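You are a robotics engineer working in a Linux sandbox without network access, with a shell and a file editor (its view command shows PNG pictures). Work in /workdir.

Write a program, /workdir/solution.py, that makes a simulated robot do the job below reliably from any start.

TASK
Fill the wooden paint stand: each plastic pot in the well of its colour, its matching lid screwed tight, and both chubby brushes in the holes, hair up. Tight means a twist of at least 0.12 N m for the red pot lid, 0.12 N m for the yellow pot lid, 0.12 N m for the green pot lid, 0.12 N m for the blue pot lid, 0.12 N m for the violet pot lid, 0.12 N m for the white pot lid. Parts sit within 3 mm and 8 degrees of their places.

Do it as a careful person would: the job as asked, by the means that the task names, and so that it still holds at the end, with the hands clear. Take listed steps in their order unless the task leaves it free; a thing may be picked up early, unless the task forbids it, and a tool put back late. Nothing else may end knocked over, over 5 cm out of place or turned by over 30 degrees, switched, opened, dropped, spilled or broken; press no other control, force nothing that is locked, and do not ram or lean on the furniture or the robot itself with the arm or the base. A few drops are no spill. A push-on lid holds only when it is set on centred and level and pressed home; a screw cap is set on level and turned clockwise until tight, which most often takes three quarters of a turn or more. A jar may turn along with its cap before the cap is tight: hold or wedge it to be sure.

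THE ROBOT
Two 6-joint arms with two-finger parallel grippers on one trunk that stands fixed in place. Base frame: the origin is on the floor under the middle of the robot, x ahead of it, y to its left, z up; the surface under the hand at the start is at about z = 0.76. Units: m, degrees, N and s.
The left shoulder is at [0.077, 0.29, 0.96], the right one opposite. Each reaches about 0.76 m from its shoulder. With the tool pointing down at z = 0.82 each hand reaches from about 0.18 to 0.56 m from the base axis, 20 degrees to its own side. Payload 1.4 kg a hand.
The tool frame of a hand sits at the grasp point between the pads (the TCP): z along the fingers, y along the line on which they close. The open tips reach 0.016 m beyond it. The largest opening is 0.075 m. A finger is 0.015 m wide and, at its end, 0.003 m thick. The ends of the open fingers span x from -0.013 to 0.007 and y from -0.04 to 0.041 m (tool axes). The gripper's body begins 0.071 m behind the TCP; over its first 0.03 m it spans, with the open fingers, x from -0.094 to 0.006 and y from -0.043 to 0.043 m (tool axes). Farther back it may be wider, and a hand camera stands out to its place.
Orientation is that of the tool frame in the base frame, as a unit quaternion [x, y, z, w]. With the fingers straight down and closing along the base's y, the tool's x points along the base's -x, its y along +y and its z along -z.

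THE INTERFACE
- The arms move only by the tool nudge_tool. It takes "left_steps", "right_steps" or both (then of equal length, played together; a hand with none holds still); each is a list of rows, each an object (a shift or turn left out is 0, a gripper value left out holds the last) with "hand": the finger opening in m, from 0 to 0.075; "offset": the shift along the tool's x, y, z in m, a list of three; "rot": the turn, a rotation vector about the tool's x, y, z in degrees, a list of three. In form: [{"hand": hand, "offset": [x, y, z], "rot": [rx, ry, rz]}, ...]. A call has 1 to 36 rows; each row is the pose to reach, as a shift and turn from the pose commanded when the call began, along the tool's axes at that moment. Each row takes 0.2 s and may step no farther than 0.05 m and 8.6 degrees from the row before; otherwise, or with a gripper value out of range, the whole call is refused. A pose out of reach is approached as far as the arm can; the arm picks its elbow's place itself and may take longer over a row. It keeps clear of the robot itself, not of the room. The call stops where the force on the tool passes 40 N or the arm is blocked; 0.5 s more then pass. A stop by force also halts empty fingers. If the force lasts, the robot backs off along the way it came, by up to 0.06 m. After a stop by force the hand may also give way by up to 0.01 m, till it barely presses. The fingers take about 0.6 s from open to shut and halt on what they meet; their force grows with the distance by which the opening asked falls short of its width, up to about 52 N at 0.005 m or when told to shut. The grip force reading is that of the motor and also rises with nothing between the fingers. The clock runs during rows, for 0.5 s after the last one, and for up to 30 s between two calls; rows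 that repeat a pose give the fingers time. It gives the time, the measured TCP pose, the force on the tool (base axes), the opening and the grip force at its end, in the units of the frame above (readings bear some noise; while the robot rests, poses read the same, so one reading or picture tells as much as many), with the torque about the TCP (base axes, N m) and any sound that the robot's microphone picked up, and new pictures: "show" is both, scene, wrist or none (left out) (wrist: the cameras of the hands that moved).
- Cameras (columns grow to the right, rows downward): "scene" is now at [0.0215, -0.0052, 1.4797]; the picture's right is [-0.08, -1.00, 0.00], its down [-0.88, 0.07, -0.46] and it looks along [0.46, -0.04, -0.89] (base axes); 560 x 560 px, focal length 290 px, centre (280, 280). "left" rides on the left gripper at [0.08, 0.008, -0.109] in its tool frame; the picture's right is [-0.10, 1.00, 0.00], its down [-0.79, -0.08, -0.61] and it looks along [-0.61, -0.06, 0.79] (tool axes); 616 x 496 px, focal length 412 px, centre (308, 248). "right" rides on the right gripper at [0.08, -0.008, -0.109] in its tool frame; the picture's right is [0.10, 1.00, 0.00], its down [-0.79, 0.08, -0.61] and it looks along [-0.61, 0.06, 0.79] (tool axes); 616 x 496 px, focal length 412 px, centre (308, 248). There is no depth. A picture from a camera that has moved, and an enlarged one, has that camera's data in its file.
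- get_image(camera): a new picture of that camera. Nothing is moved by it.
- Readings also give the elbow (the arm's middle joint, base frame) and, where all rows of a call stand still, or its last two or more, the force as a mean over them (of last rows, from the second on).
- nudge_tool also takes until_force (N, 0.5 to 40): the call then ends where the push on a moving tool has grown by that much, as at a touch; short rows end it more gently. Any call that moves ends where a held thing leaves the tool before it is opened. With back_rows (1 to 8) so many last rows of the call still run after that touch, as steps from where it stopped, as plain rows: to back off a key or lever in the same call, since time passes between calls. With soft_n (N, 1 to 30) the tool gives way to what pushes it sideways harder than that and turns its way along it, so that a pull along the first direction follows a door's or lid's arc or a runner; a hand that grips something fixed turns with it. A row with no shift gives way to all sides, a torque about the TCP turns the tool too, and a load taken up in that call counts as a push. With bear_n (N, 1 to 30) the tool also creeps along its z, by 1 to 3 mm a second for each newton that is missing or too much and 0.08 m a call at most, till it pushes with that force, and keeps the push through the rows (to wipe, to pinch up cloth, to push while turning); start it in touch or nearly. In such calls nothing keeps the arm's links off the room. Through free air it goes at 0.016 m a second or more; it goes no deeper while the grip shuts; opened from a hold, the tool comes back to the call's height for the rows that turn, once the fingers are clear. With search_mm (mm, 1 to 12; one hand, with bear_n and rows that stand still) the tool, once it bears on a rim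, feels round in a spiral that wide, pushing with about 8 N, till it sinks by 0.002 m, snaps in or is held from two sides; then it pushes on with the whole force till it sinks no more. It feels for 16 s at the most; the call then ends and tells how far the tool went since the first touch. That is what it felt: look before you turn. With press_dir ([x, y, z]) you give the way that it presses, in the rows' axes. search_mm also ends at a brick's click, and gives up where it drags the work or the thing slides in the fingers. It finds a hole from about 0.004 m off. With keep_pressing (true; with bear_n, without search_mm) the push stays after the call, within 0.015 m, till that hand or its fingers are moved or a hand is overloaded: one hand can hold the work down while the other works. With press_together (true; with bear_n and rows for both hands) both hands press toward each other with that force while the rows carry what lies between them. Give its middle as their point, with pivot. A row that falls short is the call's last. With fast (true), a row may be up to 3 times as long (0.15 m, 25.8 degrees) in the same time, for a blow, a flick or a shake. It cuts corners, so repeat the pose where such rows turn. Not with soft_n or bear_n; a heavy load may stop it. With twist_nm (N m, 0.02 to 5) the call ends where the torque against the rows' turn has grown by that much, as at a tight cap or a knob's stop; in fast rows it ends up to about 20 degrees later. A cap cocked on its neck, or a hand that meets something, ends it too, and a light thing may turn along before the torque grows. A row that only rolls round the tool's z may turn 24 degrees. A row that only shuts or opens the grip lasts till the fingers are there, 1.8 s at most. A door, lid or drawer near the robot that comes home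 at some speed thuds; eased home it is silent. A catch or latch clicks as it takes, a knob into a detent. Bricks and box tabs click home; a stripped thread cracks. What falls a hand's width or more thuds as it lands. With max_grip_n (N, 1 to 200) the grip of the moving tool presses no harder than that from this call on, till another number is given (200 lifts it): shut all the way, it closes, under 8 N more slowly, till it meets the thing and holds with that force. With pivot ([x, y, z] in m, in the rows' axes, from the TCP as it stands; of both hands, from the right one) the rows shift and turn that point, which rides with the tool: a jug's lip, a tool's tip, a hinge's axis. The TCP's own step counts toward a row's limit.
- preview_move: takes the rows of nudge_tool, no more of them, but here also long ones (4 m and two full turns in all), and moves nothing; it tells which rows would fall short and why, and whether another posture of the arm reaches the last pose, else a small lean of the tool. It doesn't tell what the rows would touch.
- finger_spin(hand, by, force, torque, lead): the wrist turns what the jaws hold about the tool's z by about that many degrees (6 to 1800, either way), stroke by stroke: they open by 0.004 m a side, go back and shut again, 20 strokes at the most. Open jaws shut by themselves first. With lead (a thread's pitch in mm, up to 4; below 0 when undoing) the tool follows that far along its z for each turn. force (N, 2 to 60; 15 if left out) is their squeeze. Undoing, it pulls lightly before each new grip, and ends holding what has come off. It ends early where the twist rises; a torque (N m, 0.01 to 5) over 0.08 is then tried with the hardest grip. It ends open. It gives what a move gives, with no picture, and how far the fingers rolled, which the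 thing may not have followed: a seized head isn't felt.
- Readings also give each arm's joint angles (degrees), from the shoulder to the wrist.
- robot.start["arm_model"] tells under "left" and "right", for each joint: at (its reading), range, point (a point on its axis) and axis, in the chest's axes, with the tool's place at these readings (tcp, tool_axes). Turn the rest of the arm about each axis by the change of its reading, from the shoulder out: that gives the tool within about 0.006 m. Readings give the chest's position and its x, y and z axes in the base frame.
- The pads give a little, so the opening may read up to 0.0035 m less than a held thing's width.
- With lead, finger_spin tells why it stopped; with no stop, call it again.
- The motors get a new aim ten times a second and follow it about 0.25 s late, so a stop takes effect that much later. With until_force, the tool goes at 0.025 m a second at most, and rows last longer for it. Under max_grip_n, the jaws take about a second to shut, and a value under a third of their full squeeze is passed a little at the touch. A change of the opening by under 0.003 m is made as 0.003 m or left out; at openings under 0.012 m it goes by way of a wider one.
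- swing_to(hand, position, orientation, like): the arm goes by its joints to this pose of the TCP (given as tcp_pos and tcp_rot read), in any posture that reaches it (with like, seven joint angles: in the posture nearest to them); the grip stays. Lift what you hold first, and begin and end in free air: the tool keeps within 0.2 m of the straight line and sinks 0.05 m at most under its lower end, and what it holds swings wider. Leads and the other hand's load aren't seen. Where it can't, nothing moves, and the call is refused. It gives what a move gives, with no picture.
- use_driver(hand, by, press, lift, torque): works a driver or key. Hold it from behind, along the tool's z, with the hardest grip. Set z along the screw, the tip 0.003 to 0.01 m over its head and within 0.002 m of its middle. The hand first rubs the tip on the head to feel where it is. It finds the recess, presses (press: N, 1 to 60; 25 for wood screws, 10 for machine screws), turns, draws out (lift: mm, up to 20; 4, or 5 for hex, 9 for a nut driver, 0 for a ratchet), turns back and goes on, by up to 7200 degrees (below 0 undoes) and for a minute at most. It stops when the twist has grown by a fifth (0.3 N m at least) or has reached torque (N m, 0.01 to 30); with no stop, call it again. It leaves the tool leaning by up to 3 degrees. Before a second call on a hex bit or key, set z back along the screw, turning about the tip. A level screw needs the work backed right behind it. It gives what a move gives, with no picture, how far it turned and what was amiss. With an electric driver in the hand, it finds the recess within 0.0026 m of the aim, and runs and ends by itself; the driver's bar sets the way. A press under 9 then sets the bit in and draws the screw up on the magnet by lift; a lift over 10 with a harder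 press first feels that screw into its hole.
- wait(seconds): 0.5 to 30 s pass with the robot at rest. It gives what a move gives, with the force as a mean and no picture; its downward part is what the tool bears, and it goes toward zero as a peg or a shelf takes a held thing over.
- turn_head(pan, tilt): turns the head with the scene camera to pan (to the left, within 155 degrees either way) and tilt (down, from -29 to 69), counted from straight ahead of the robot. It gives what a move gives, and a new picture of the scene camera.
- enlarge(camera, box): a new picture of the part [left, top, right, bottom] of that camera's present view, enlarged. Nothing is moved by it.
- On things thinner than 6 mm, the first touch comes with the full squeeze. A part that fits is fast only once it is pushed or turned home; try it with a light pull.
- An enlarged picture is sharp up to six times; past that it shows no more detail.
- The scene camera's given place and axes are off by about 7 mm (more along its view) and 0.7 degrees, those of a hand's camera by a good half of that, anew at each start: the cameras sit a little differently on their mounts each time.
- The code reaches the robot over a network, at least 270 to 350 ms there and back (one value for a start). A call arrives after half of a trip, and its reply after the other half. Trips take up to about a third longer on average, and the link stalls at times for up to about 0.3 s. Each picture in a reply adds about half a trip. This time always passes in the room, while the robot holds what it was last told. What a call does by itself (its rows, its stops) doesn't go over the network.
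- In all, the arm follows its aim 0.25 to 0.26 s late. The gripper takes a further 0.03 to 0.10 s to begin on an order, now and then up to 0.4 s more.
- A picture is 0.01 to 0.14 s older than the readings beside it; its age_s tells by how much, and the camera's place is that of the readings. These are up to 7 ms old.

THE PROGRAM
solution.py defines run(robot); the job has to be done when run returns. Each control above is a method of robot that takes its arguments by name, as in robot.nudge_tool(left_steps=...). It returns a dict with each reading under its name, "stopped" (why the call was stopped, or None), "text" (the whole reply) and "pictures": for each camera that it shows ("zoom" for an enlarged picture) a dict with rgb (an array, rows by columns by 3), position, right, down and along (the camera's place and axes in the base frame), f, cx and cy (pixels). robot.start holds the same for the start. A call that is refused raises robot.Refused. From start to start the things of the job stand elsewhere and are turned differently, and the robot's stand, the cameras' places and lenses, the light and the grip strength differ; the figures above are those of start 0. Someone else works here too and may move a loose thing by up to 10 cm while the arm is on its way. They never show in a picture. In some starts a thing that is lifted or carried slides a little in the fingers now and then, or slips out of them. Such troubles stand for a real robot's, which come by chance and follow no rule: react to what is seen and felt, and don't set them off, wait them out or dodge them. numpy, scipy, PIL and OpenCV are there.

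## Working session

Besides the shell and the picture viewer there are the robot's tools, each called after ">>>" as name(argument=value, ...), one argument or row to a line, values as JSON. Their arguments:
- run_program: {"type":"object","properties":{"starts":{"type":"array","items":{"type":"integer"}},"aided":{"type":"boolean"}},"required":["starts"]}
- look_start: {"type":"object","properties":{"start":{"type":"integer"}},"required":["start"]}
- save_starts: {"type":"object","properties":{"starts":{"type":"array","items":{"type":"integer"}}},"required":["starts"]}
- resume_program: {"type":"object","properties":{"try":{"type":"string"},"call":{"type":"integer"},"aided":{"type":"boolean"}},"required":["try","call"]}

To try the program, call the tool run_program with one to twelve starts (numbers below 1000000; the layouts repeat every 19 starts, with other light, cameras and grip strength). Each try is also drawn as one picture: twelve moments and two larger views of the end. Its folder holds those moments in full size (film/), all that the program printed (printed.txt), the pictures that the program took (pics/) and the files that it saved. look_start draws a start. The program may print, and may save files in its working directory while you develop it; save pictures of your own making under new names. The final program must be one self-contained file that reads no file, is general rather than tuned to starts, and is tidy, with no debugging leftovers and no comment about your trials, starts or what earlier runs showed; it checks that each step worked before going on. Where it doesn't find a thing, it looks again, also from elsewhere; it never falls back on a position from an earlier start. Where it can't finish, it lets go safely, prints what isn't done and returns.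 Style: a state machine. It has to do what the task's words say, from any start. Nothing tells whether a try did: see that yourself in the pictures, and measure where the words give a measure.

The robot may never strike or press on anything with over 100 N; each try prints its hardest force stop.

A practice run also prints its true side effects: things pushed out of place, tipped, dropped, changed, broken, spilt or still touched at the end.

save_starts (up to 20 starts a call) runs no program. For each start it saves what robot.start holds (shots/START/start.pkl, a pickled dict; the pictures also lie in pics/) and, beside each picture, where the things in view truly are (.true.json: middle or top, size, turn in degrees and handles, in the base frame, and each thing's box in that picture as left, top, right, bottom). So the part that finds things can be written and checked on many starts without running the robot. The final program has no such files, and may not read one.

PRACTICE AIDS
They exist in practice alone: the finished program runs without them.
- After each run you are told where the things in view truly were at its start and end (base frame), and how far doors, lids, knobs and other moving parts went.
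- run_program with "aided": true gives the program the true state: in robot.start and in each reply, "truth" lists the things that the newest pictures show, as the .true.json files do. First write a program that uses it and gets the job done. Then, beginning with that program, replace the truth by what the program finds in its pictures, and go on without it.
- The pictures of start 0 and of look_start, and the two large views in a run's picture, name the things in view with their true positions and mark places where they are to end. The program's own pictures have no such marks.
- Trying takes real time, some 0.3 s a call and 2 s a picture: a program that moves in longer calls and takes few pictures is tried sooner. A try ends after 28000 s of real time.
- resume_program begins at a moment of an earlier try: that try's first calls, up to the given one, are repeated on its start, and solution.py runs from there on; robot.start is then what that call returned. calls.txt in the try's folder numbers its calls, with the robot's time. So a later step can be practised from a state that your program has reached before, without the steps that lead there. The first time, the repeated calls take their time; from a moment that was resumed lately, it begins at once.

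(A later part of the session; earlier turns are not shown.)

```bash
            sides = ramp(angle(ways, eye - target), 10, 38)
        merits = self.varied(4 * seen.mean(-1) + 2 * sides[:, None] - 0.3 * norm(arm.model.joints(tools) - arm.model.joints(near)))
        usable = (arm.model.margin(tools) > 4) & (seen.mean(-1) > 0.4)
        tools = tools[usable][np.argsort(-merits[usable])]
        for first in range(0, len(tools), 60):
            free = clearance(tools[first:first + 60], arm.outline(), self.obstacles(arm), BOARD, 0.03) > 0.022
            if free.any():
                return self.travel(arm, tools[first + free.argmax()])
        raise Trouble(f'the {arm.side} hand finds no place to look from')

    def anchor(self, view):
        """How far a view's camera is off, by the stand that it shows."""
        seen = find_stand(view, self.table.stand, 0.03, 0.3)
        if seen is None or norm(seen[:3, 3] - self.table.stand[:3, 3]) > 0.015:
            raise Trouble('the stand is not where it was')
        return self.table.stand @ inv(seen)

    def find_resting(self, views, thing):
        """Updates where a thing rests from close views."""
        place, merit = find_again(views, thing)
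        if merit < CLOSE_MERIT:
            raise Trouble(f'the {thing} is not where it was')
        self.table.note(thing, aligned(thing.pose, place))

    def find_held(self, views, holder, leeway):
        """Updates where a thing is in a hand."""
        thing = holder.load
        holder.check_grip(thing)
        place, merit = find_near(views, thing, holder.load_pose, leeway, holder.tool)
        if merit < 0.35:
            raise Trouble(f'the {thing} is not seen in the {holder.side} hand')
        thing.pose = aligned(holder.load_pose, place)

    def measure_load(self, arm):
        """Checks the grip; a brush lies in line with the hand's camera, which cannot tell how it has turned."""
        arm.check_grip(arm.load)
        arm.load.pose = arm.load_pose
        if arm.load.kind != 'brush':
            self.find_held([self.look_at(arm, arm.load, 0.008)], arm, spread([0.002, 0.001, 0.002], [1, 5, 1]))
            arm.grip = inv(arm.tool) @ arm.load.pose

    def measure_brush(self, arm, hole):
        """Measures a held brush against the stand, with the head and, if it gets a sight, the other hand."""
        brush, helper = arm.load, self.other(arm)
        points = np.r_[apply(arm.load_pose, np.linspace(-0.076, 0, 4)[:, None] * Z), hole + circle(0.015, 0.002, 4)]
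        around = points[0] + box((-0.07, -0.07, -0.03), (0.07, 0.07, 0.1))
        views = [self.look_down(around)]
        try:
            self.go_to_see(helper, brush, points, views[0].eye, helper.tool, (40, 50, 60, 70))
            view = self.look(helper, around, self.done)
            view.camera = self.anchor(view) @ view.camera
            views.insert(0, view)
        except Trouble as trouble:
            print('only the head looks:', trouble)
        self.park(helper)
        self.find_held(views, arm, spread(0.003, 3))
        arm.grip = inv(arm.tool) @ brush.pose

    def confirm(self, areas):
        """Confirms the things where they were, in views of level areas; forgets those that are gone."""
        table = self.table
        for thing in table.placed(*self.done, *(arm.load for arm in self.arms)):
            view = min(areas, key=lambda area: norm(area[1].mean(0) - thing.pose[:3, 3]))[0]
            place, merit = find_at(view, thing, thing.mark, table.stand, thing.pose)
            table.note(thing, place if credit(thing, merit) > 0.03 else None)

    def search(self, areas):
        """Seeks the things whose places are not known, in views of level areas."""
        for colour, group in self.table.paints.items():
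            lost = [thing for thing in group if thing.pose is None]
            if colour in self.covered and len(lost) == len(group):
                kinds = ['jar'] if colour in self.tight else ['jar', 'pot', 'lid']
                found = self.candidates(areas, [Thing(kind, colour, None) for kind in kinds])
                if found:
                    group[:] = lost = [Thing(kind, colour, None) for kind in (['jar'] if found[0].kind == 'jar' else ['pot', 'lid'])]
            self.assign(lost, areas)
        self.assign([brush for brush in self.table.brushes if brush.pose is None], areas)

    def candidates(self, areas, sought):
        """Believable matches for things of one colour, the best first."""
        found = []
        for (view, corners), kind in product(areas, sorted({thing.kind for thing in sought})):
            for seed in seeds(view, Thing(kind, sought[0].colour, None), corners.min(0), corners.max(0)):
                if not self.table.taken(seed):
                    thing = Thing(kind, sought[0].colour, None)
                    thing.pose, merit = find_at(view, thing, seed, self.table.stand)
                    found.append((credit(thing, merit), thing))
        return [thing for merit, thing in sorted(found, key=lambda entry: -entry[0]) if merit > 0]

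    def assign(self, lost, areas):
        for match in self.candidates(areas, lost):
            thing = next((thing for thing in lost if thing.kind == match.kind and thing.pose is None), None)
            if thing and not self.table.taken(match.pose[:3, 3]):
                self.table.note(thing, match.pose)

    # ------------------------------------------------------------ getting a thing into the right grip

    def rate_at(self, arm, thing, place, grasps, *but):
        """Merit of each grasp, at each spin, of a thing that stands at a place."""
        floor = max(TABLE, min(Thing(thing.kind, None, place).bottom(), BOARD))
        return rate(arm.model, place @ SPINS @ grasps[:, None], thing.opening, self.table.obstacles(thing, *but), floor)

    def rate_load(self, arm, place, *but):
        return self.rate_at(arm, arm.load, place, inv(arm.grip)[None], *but)[0]

    def take(self, arm, thing, tool, find, tilts):
        """Looks at a thing from two sides and grips it close to a planned pose, unless it lies otherwise than thought."""
        grasp, back, views = inv(thing.pose) @ tool, shift(-APPROACH * Z), []
        arm.set_opening(thing.opening)
        points = thing.mark + thing.radius * directions([0, 90, 180], 90) + np.linspace(-3, 1, 6)[:, None] * (thing.mark - thing.pose[:3, 3]) / 2
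        self.go_to_see(arm, thing, points, apply(tool @ back, arm.model.mount[:3, 3]), tool @ back, tilts)
        for margin in (0.025, 0.012):
            if views:
                self.travel(arm, thing.pose @ grasp @ back)
            views.insert(0, self.look_at(arm, thing, margin))
            find(views)
            if angle((thing.pose @ grasp)[:3, :3].T, tool[:3, :3].T).max() > 12:
                return False
        arm.glide(thing.pose @ grasp @ shift(-0.035 * Z), 0.02)
        arm.glide(thing.pose @ grasp)
        arm.shut_on(thing)
        return True

    def pick_up(self, thing, prospects):
        grasps, merits = GRASPS[thing.kind]
        totals = self.varied(np.array([self.rate_at(arm, thing, thing.pose, grasps) + (merits + prospects[arm])[:, None] for arm in self.arms]))
        if not np.isfinite(totals.max()):
            raise Trouble(f'no hand can get at the {thing}')
        side, grasp, spun = np.unravel_index(totals.argmax(), totals.shape)
        arm = self.arms[side]
        self.park(self.other(arm))
        if self.take(arm, thing, thing.pose @ SPINS[spun] @ grasps[grasp], lambda views: self.find_resting(views, thing), (0, 15, 30, 45, 55)):
            arm.move(shift(0.04 * Z) @ arm.aim, 0.008)
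            self.measure_load(arm)

    def meet(self, giver, prospects, room_to_turn=0):
        """The free hand grips what the other one holds, in the air, by the most promising grasp."""
        taker, thing = self.other(giver), giver.load
        grasps, merits = GRASPS[thing.kind]
        merits, spins = merits + prospects, SPINS[::2]
        held = inv(giver.grip)
        solids = [Solid(apply(held, part)) for part in hand_parts(giver.opening)]
        tools = (spins @ grasps[:, None]).reshape(-1, 4, 4)
        wanted = np.repeat(np.isfinite(merits), len(spins))
        gaps = np.min([clearance(tools[wanted] @ shift(-back * Z), hand_outline(thing.opening), solids, -1) for back in (0, 0.03)], 0)
        merits = np.repeat(merits, len(spins))[wanted] + np.where(gaps > 0.003, 2 * ramp(gaps, 0, 0.012), -np.inf)
        best = np.argsort(-merits)[:60]
        tools, merits = tools[wanted][best], merits[best]
        x = self.table.bench[0, 3]
        points = np.array(list(product((x - 0.13, x - 0.07, x), (-0.03, 0, 0.03), (0.9, 0.94, 0.98))))
        places = (along(directions(range(0, 181, 30), 30), points[:, None])[:, :, None] @ spins).reshape(-1, 4, 4)
        places = places[giver.model.margin(places @ held) > 3]
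        places = places[giver.model.joints(places @ held)[:, 5] < JOINT_HIGH[5] - np.radians(room_to_turn)]
        places = places[clearance(places @ held, giver.outline(), [], 0.825) > 0]
        aims = places[:, None] @ tools
        margins = np.minimum(taker.model.margin(aims), giver.model.margin(places @ held)[:, None])
        apart = taker.sign * (apply(aims, WRIST_FROM_TOOL) - apply(places @ held, WRIST_FROM_TOOL)[:, None])[..., 1]
        totals = self.varied(merits + 2 * ramp(margins, 3, 18) + 2 * ramp(apart, 0.1, 0.35) - 8 * places[:, None, 2, 3])
        totals[(margins < 3) | (apart < 0.12)] = -np.inf
        obstacles = self.table.obstacles(thing)
        for i, j in zip(*np.unravel_index(np.argsort(-totals, axis=None)[:500], totals.shape)):
            way = aims[i, j] @ shift([0 * Z, -APPROACH * Z])
            gap = min(clearance(way, hand_outline(thing.opening), obstacles, 0.81).min(),
                      clearance((places[i] @ held)[None], giver.outline(), obstacles)[0])
            if np.isfinite(totals[i, j]) and gap > 0.015 and taker.model.margin(way[1]) > -5:
                break
        else:
            raise Trouble(f'the hands cannot meet at the {thing}')
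        self.park(taker)
        self.travel(giver, places[i] @ held)
        thing.pose = giver.load_pose
        if not self.take(taker, thing, thing.pose @ tools[j], lambda views: self.find_held(views, giver, spread(0.005, 3)), (30, 45, 60, 75, 90)):
            raise Trouble(f'the {thing} has turned in the {giver.side} hand')

    def hover(self, arm, goal, height, *but):
        """Brings the load over a goal, a brush from the side so that the head sees it; gives the goal, spun to suit."""
        tools = goal @ SPINS @ inv(arm.grip)
        merits = self.rate_load(arm, goal, *but) - 0.03 * norm(arm.model.joints(tools) - arm.joints)
        merits = self.varied(merits + np.abs(tools[:, 1, 2]) * (arm.load.kind == 'brush'))
        self.park(self.other(arm))
        self.travel(arm, shift(height * Z) @ tools[merits.argmax()])
        return goal @ SPINS[merits.argmax()]

    def set_down(self, arm, goal):
        goal = self.hover(arm, goal, 0.025)
        self.measure_load(arm)
        arm.glide(shift(0.003 * Z) @ aligned(arm.load_pose, goal) @ inv(arm.grip))
        arm.press(0.008)
        arm.release()

    def bring(self, thing, goal, *but):
        """Gets a thing into a hand that can set it at a goal, by way of the table or the other hand if need be."""
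        grasps = GRASPS[thing.kind][0]
        for _ in range(7):
            holder = self.holder(thing)
            if holder and self.rate_load(holder, goal, *but).max() > 0.5:
                return holder
            spot = self.table.spot(thing, 0)
            final = {arm: self.rate_at(arm, thing, goal, grasps, *but).max(1) for arm in self.arms}
            staged = thing.kind == 'brush' or (not holder and stands_at(thing, spot))
            interim = {arm: -np.inf if staged else self.rate_at(arm, thing, spot, grasps).max(1) for arm in self.arms}
            prospects = {arm: np.maximum(2 * final[arm] - 0.5, np.maximum(interim[arm], -2)) for arm in self.arms}
            if not holder:
                self.pick_up(thing, prospects)
            elif not staged and self.rate_load(holder, spot).max() > 0.5:
                self.set_down(holder, spot)
            else:
                self.meet(holder, prospects[self.other(holder)])
                holder.release()
                self.park(holder)
                self.measure_load(self.other(holder))
        raise Trouble(f'no grip on the {thing} suits its place')

    def insert(self, arm, goal, depth, attempt):
        """Lowers the load to a goal of which the last depth lies in or over another part; tells if it went home."""
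        beside = apply(spin(130.0 * attempt), 0.0012 * X) * (attempt > 1)
        arm.glide(shift(beside + (depth + 0.004) * Z) @ aligned(arm.load_pose, goal) @ inv(arm.grip), 0.005)
        for part in np.diff([0, min(depth, 0.008), depth]):
            if part and arm.load_pose[2, 3] - goal[2, 3] < (depth - 0.004 if part != min(depth, 0.008) else 1):
                arm.press(part + 0.012 * (part == min(depth, 0.008)))
        arm.check_grip(arm.load)
        return arm.load_pose[2, 3] - goal[2, 3] < min(depth / 2, 0.005)

    # ------------------------------------------------------------ states: each gives the next one

    def set_up(self):
        """Finds the stand, whose place sets the frame of all later measures."""
        for arm in self.arms:
            self.park(arm)
        pan, tilt = [(0, 60), (15, 52), (-15, 66)][self.troubles[None] % 3]
        head = camera_pose(self.robot.turn_head(pan=pan, tilt=tilt)['pictures']['scene'])
        middle = shift([0.48, 0, STAND_TOP])
        view = self.cameras['scene'].view(head, apply(middle, box((-0.23, -0.25, 0), (0.23, 0.25, 0))))
        seen = find_stand(view, spot_stand(view, middle, 0.3, range(-30, 31, 6)), 0.03)
        if seen is None:
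            raise Trouble('the stand is not seen')
        stand = aligned(seen, shift(view.at_height(seen[:3, 3], STAND_TOP)))
        self.table, self.head = Table(stand), stand @ inv(seen) @ head
        return self.survey

    def survey(self):
        """Looks the table over with the head."""
        for arm in self.arms:
            self.park(arm)
        table = self.table
        corners = [apply(table.bench, box((-0.2, y - 0.2, 0), (0.16, y + 0.2, 0))) for y in (0, 0.36, -0.36)]
        areas = [(self.look_down(around), around) for around in corners]
        seen = None if self.done else find_stand(areas[0][0], table.stand, 0.12)
        if seen is not None:
            stand = aligned(seen, shift(areas[0][0].at_height(seen[:3, 3], STAND_TOP)))
            if norm(apply(stand, 0.1 * Y) - apply(table.stand, 0.1 * Y)) > 0.002:
                table.stand = stand
        self.confirm(areas)
        self.search(areas)
        return self.calibrate if len(self.calibrated) < 2 else self.choose

    def calibrate(self):
        """Learns an arm's errors from pictures of the stand."""
        arm = next(arm for arm in self.arms if arm not in self.calibrated)
        stand, joints, cameras, miss = self.table.stand, [], [], 1
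        arm.model.errors = arm.model.MEAN
        for way in CALIBRATION_VIEWS:
            self.go_over(arm, stand[:3, 3] + 0.02 * Y, *way)
            view = self.look(arm)
            seen = find_stand(view, spot_stand(view, stand, 0.05, range(-9, 10, 3)), 0.05, 5)
            if seen is not None:
                joints.append(arm.joints)
                cameras.append(stand @ inv(seen) @ view.camera)
                miss = arm.model.learn(np.array(joints), np.array(cameras))
        if len(joints) < 5 or miss > 0.003:
            raise Trouble(f'the {arm.side} arm does not agree with its camera')
        self.calibrated.add(arm)
        self.park(arm)
        return self.calibrate if len(self.calibrated) < 2 else self.choose

    def undone(self):
        """The tasks that are left: colours, then brushes."""
        table = self.table
        return [colour for colour, group in table.paints.items() if group[0] not in self.done] + [brush for brush in table.brushes if brush not in self.done]

    def choose(self):
        """Keeps to a task through three troubles, then tries the others first."""
        tasks = [task for task in self.undone() if self.troubles[task] < PATIENCE]
        self.task = min(tasks, key=lambda task: self.troubles[task] // 3, default=None)
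        group = self.table.paints.get(self.task, [self.task])
        if any(arm.load and arm.load not in group for arm in self.arms):
            return self.put_aside
        if self.task is None:
            return None
        if any(thing.pose is None for thing in group):
            return self.seek
        if self.task in self.table.brushes:
            return self.plant_brush
        return self.seat_jar if self.task in self.tight else self.stage_pot

    def seek(self):
        """Looks for missing things farther out with the head, then from the hands."""
        table = self.table
        for arm, way in [(None, 0), *product(self.arms, [(-0.08, 0.04), (0.08, 0.04), (0.08, 0.3), (-0.1, 0.3)])]:
            if arm is None:
                corners = [apply(table.bench, box((x - 0.2, y - 0.2, 0), (x + 0.2, y + 0.2, 0))) for x, y in product((-0.05, 0.25), (-0.55, -0.18, 0.18, 0.55))]
                self.search([(self.look_down(around), around) for around in corners])
            elif not arm.load:
                middle = apply(table.bench, [way[0], way[1] * arm.sign, 0])
                self.park(self.other(arm))
                self.go_over(arm, middle, 0, 15, 0, 0.29)
                self.search([(self.look(arm), middle + box((-0.16, -0.2, 0), (0.16, 0.2, 0)))])
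            missing = [str(thing) for thing in table.paints.get(self.task, [self.task]) if thing.pose is None]
            if not missing:
                return self.choose
        self.troubles[self.task] += 2
        raise Trouble('not found: ' + ', '.join(missing))

    def stage_pot(self):
        """Stands the pot where a hand can turn a lid on it."""
        pot, *lid = self.table.paints[self.task]
        spot = self.table.spot(pot, -0.04)
        if self.holder(pot) or not stands_at(pot, spot):
            if lid and self.holder(lid[0]):
                return self.put_aside
            self.set_down(self.bring(pot, spot), spot)
        return self.set_lid if lid else self.screw_lid

    def set_lid(self):
        pot, lid = self.table.paints[self.task]
        arm = self.bring(lid, shift(pot.pose[:3, 3] + LID_SET * Z), pot)
        goal = self.hover(arm, shift(pot.pose[:3, 3] + LID_SET * Z), 0.045, pot)
        for attempt in range(5):
            self.measure_load(arm)
            view = self.look(arm, apply(pot.pose, pot.outline() * 1.7), [lid])
            self.find_resting([view], pot)
            if angle(pot.pose[:3, 2], Z) > 15:
                raise Trouble(f'the {pot} does not stand')
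            pot.pose = seat(view, pot, shift(pot.pose[:3, 3]), TABLE)
            goal = aligned(goal, shift(pot.pose[:3, 3] + LID_SET * Z))
            self.covered.add(self.task)
            if self.insert(arm, goal, NECK_DEPTH, attempt):
                arm.release()
                self.table.paints[self.task] = [Thing('jar', self.task, shift([*lid.pose[:2, 3], pot.pose[2, 3]]))]
                return self.screw_lid
            arm.move(shift(0.045 * Z) @ goal @ inv(arm.grip), 0.005)
        raise Trouble(f'the {lid} does not go onto its pot')

    def screw_lid(self):
        """Turns the lid in strokes, pressing so that the pot stays, and lifts the jar."""
        jar = self.table.paints[self.task][0]
        lid = Thing('lid', jar.colour, shift(jar.pose[:3, 3] + LID_SET * Z))
        grasp = pose(DOWN, 0.0115 * Z)
        strokes = {arm: arm.stroke(lid.pose, grasp, self.table.obstacles(jar)) for arm in self.arms}
        arm = max(self.arms, key=lambda arm: min(len(strokes[arm]), 36) - 5 * norm(arm.tool[:3, 3] - lid.pose[:3, 3]))
        stroke = strokes[arm]
        if len(stroke) < 15:
            raise Trouble(f'no hand can turn the {lid}')
        self.park(self.other(arm))
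        arm.set_opening(lid.opening)
        self.travel(arm, shift(0.045 * Z) @ lid.pose @ stroke[0] @ grasp)
        place, merit = find_near([self.look_at(arm, lid, 0.015)], lid, lid.pose, spread([0.01, 0.01, 0.002], 3), arm.tool)
        if merit < CLOSE_MERIT:
            raise Trouble(f'the {lid} is not on its pot')
        lid.pose = shift(place[:3, 3])
        for count in range(int(np.ceil(TABLE_TURNS / STROKE_STEP / (len(stroke) - 1)))):
            if count:
                arm.load = None
                arm.set_opening(lid.opening)
                arm.go(shift(0.012 * Z) @ lid.pose @ stroke[::-1] @ grasp)
            arm.glide(lid.pose @ stroke[0] @ grasp, 0.006)
            arm.shut_on(lid)
            held, centre = inv(lid.pose @ stroke[0]) @ arm.tool, shift(arm.load_pose[:3, 3])
            arm.press(0.025)
            arm.go(shift(-0.028 * Z) @ centre @ stroke @ held)
            lid.pose = shift(arm.load_pose[:3, 3])
            arm.move(arm.tool, 0.005)
        pot = Thing('pot', jar.colour, shift([*lid.pose[:2, 3], jar.pose[2, 3]]))
        arm.load, arm.grip = jar, arm.grip @ shift(-LID_TIGHT * Z)
        arm.move(shift(0.05 * Z) @ arm.aim, 0.006)
        if find_again([self.look(arm, apply(pot.pose, pot.outline() * 1.7))], pot)[1] > CLOSE_MERIT:
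            arm.load, arm.grip = lid, arm.grip @ shift(LID_TIGHT * Z)
            self.table.paints[self.task] = [pot, lid]
            raise Trouble(f'the {lid} has not taken hold')
        self.measure_load(arm)
        return self.tighten_lid

    def tighten_lid(self):
        """One hand holds the pot from below and feels the twist while the other turns the lid."""
        jar = self.table.paints[self.task][0]
        arm, grasps = self.holder(jar), GRASPS['jar'][0]
        helper = self.other(arm)
        self.meet(arm, np.where((grasps[:, 2, 2] > 0.999) & (grasps[:, 2, 3] < 0), 0, -np.inf), 150)
        helper.settle()
        axis, start, idle = arm.load_pose, arm.aim, helper.torque
        turned, twists, tight = 0, [0], False
        while not tight and turned < 140:
            turned += 3 if twists[-1] < 0.12 else 1.5
            arm.go([axis @ spin(-turned) @ inv(axis) @ start])
            twists.append(abs(helper.torque - idle))
            tight = twists[-1] > TWIST or min(twists[-14:]) > 0.22
        helper.release()
        self.park(helper)
        self.twists = twists
        if not tight:
            raise Trouble(f'the {jar.colour} lid does not come tight')
        self.tight.add(self.task)
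        self.measure_load(arm)
        return self.seat_jar

    def seat_jar(self):
        jar = self.table.paints[self.task][0]
        home = self.table.homes(jar)[0]
        arm = self.bring(jar, home)
        home = self.hover(arm, home, 0.045)
        for attempt in range(4):
            self.measure_load(arm)
            goal = inv(self.anchor(self.look(arm, None, [jar, *self.done]))) @ home
            if self.insert(arm, goal, WELL_DEPTH, attempt):
                arm.release()
                jar.pose = home
                return self.inspect
            arm.move(shift(0.045 * Z) @ home @ inv(arm.grip), 0.005)
        raise Trouble(f'the {jar} does not go into its well')

    def plant_brush(self):
        brush = self.task
        home = next(home for home in self.table.homes(brush) if not any(thing.distance(home[:3, 3]) < 0 for thing in self.done))
        arm = self.bring(brush, home)
        home = self.hover(arm, home, HOLE_DEPTH + 0.04)
        for attempt in range(5):
            arm.glide(shift((HOLE_DEPTH + 0.016) * Z) @ aligned(arm.load_pose, home) @ inv(arm.grip))
            expected = apply(arm.load_pose, -0.078 * Z)
            self.measure_brush(arm, home[:3, 3] * [1, 1, 0] + STAND_TOP * Z)
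            if norm(apply(arm.load_pose, -0.078 * Z) - expected) < 0.012 and self.insert(arm, home, HOLE_DEPTH, attempt):
                arm.release()
                brush.pose = home
                return self.inspect
        raise Trouble(f'the {brush} does not go into its hole')

    def inspect(self):
        """Sees with the head, the hands clear, that the newest part stands true in its place."""
        thing = self.table.paints.get(self.task, [self.task])[0]
        home = thing.pose
        for arm in self.arms:
            self.park(arm)
        nearer = [other for other in self.done if norm((other.pose - self.head)[:2, 3]) < norm((home - self.head)[:2, 3])]
        place, merit = find_home(self.look_down(apply(home, thing.outline() * 1.3), nearer), thing, home)
        self.inspected = (thing, merit, place - home, angle(place[:3, 2], Z))
        if merit < 0.4:
            raise Trouble(f'the {thing} is not seen in its place')
        self.done.add(thing)
        return self.survey

    def recover(self):
        """Lets go of what is not properly held, and draws the fingers away from what they stand around."""
        for arm in self.arms[::1 if self.arms[0].load and self.arms[0].grip[2, 2] > 0 else -1]:
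            thing = arm.load
            if thing and not arm.fits(thing):
                arm.load = None
                thing.pose = thing.pose if self.holder(thing) else None
                arm.set_opening(thing.opening)
            elif thing and (self.other(arm).load is thing or thing not in self.table.things()):
                arm.release()
            elif not thing and self.table and any(other.distance(apply(arm.tool, 0.01 * Z)) < 0.012 for other in self.table.placed()):
                arm.withdraw(min(max(arm.opening + 0.012, 0.028), 0.075))
        return self.survey if self.table else self.set_up

    def put_aside(self):
        """Sets down what a hand holds on the free strip, standing or lying as its grip allows."""
        arm = next(arm for arm in self.arms if arm.load)
        thing = arm.load
        strip, handy = self.table.strip()
        lying = shift(thing.radius * Z) @ spin(np.array([90.0, 270, 0, 180])) @ spin(90.0, Y)
        stances = lying[:2] if thing.kind == 'brush' else [shift(-SIZES[thing.kind][1] * Z), *lying]
        places = [(place @ stance, hand - 0.02 * i) for i, stance in enumerate(stances) for place, hand in zip(strip[::3], handy[::3])]
        obstacles = self.table.obstacles(thing)
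        rooms = clearance(np.array([place for place, _ in places]), thing.outline(), obstacles, 0, 0.05)
        order = np.argsort([-10 * room - hand for room, (_, hand) in zip(rooms, places)])
        goal = next((places[i][0] for i in order if np.isfinite(self.rate_load(arm, places[i][0]).max())), places[order[0]][0])
        goal = self.hover(arm, goal, 0.02)
        arm.glide(goal @ inv(arm.grip))
        arm.press(0.005)
        arm.release()
        return self.survey

    def run(self, state):
        while state:
            try:
                state = state()
            except (Trouble, self.robot.Refused) as trouble:
                print('trouble:', trouble)
                self.troubles[self.task] += 1
                state = self.recover if self.troubles[self.task] < PATIENCE + 4 else None
        for task in self.undone() if self.table else ['the stand was not found']:
            print('not done:', task)


def run(robot):
    job = Job(robot)
    job.run(job.set_up)
E
python3 - <<'E'
s=open('job.py').read()
s=s.replace("point + sight * -height / sight[2] * -1 - apply","point + sight * height / sight[2] - apply")
s=s.replace('''class Table:''','''def stands_at(thing, spot):
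    return norm(thing.pose[:3, 3] - spot[:3, 3]) < 0.02 and angle(thing.pose[:3, 2], Z) < 10


class Table:''')
s=s.replace('''        for part in np.diff([0, min(depth, 0.008), depth]):
            if part and arm.load_pose[2, 3] - goal[2, 3] < (depth - 0.004 if part != min(depth, 0.008) else 1):
                arm.press(part + 0.012 * (part == min(depth, 0.008)))
''','''        arm.press(min(depth, 0.008) + 0.012)
        if depth > 0.008 and arm.load_pose[2, 3] - goal[2, 3] < depth - 0.004:
            arm.press(depth - 0.008)
''')
open('job.py','w').write(s)
s=open('dbg.py').read()
s=s.replace("plant_brush let_go look_around'","plant_brush recover put_aside seek inspect'")
s=s.replace("wrap('set_down'","wrap('inspect',lambda J,r:print('  INSPECT',J.inspected[0],'%.2f'%J.inspected[1],J.inspected[2][:3,3]*1e3,'tilt %.1f'%J.inspected[3]))\nwrap('set_down'")
s=s.replace("lambda J,r,arm,goal,d:print","lambda J,r,arm,goal,d,n:print")
s=s.replace("l.startswith(('trouble'","l.startswith(('only','trouble'")
open('dbg.py','w').write(s)
E
git status 2>/dev/null | head -1; grep -n "sight\[2\]" old/v3/job.py job.py; ./mk.sh "STOP=lambda J,n:sum(J.troubles.values())>7"
```

```text
old/v3/job.py:335:            tool = shift(stand[:3, 3] + 0.02 * Y + sight * distance / sight[2] - apply(tool, arm.model.mount[:3, 3])) @ tool
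job.py:141:        tool = shift(point + sight * height / sight[2] - apply(tool, arm.model.mount[:3, 3])) @ tool
```

```bash
cd /workdir && ls && wc -l geo.py plan.py hand.py see.py job.py dbg.py solution.py && cat mk.sh build.sh
```

```text
build.sh
cal.pkl
dbg.py
ds.py
dv.py
exp.py
geo.py
hand.py
job.py
kin.py
lib.py
m1.py
m2.py
m3.py
m4.py
m5.py
m6.py
mk.sh
o23.pkl
off.py
old
pics
plan.py
refs.pkl
runs
rv.py
see.py
sheet.py
shots
solution.py
start0
t1.py
t10.py
t11.py
t12.py
t13.py
t14.py
t15.py
t16.py
t17.py
t18.py
t19.py
t2.py
t20.py
t21.py
t22.py
t23.py
t24.py
t25.py
t3.py
t4.py
t5.py
t6.py
t7.py
t8.py
t9.py
v
vis.py
x1.py
x2.py
x3.py
x4.py
   201 geo.py
   151 plan.py
   183 hand.py
   460 see.py
   654 job.py
   127 dbg.py
  1772 solution.py
  3548 total
#!/bin/bash
# mk.sh [extra python lines...] : dev build
./build.sh geo.py plan.py hand.py see.py job.py dbg.py
for l in "$@"; do echo "$l" >> solution.py; done
python3 -m pyflakes solution.py 2>/dev/null | grep -v redefinition; python3 -c "import ast;ast.parse(open('solution.py').read())"
#!/bin/bash
# usage: build.sh files...  -> solution.py
cat "$@" | grep -v -E "^from (geo|lib|vis|see|hand|plan|job) import" > solution.py
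```

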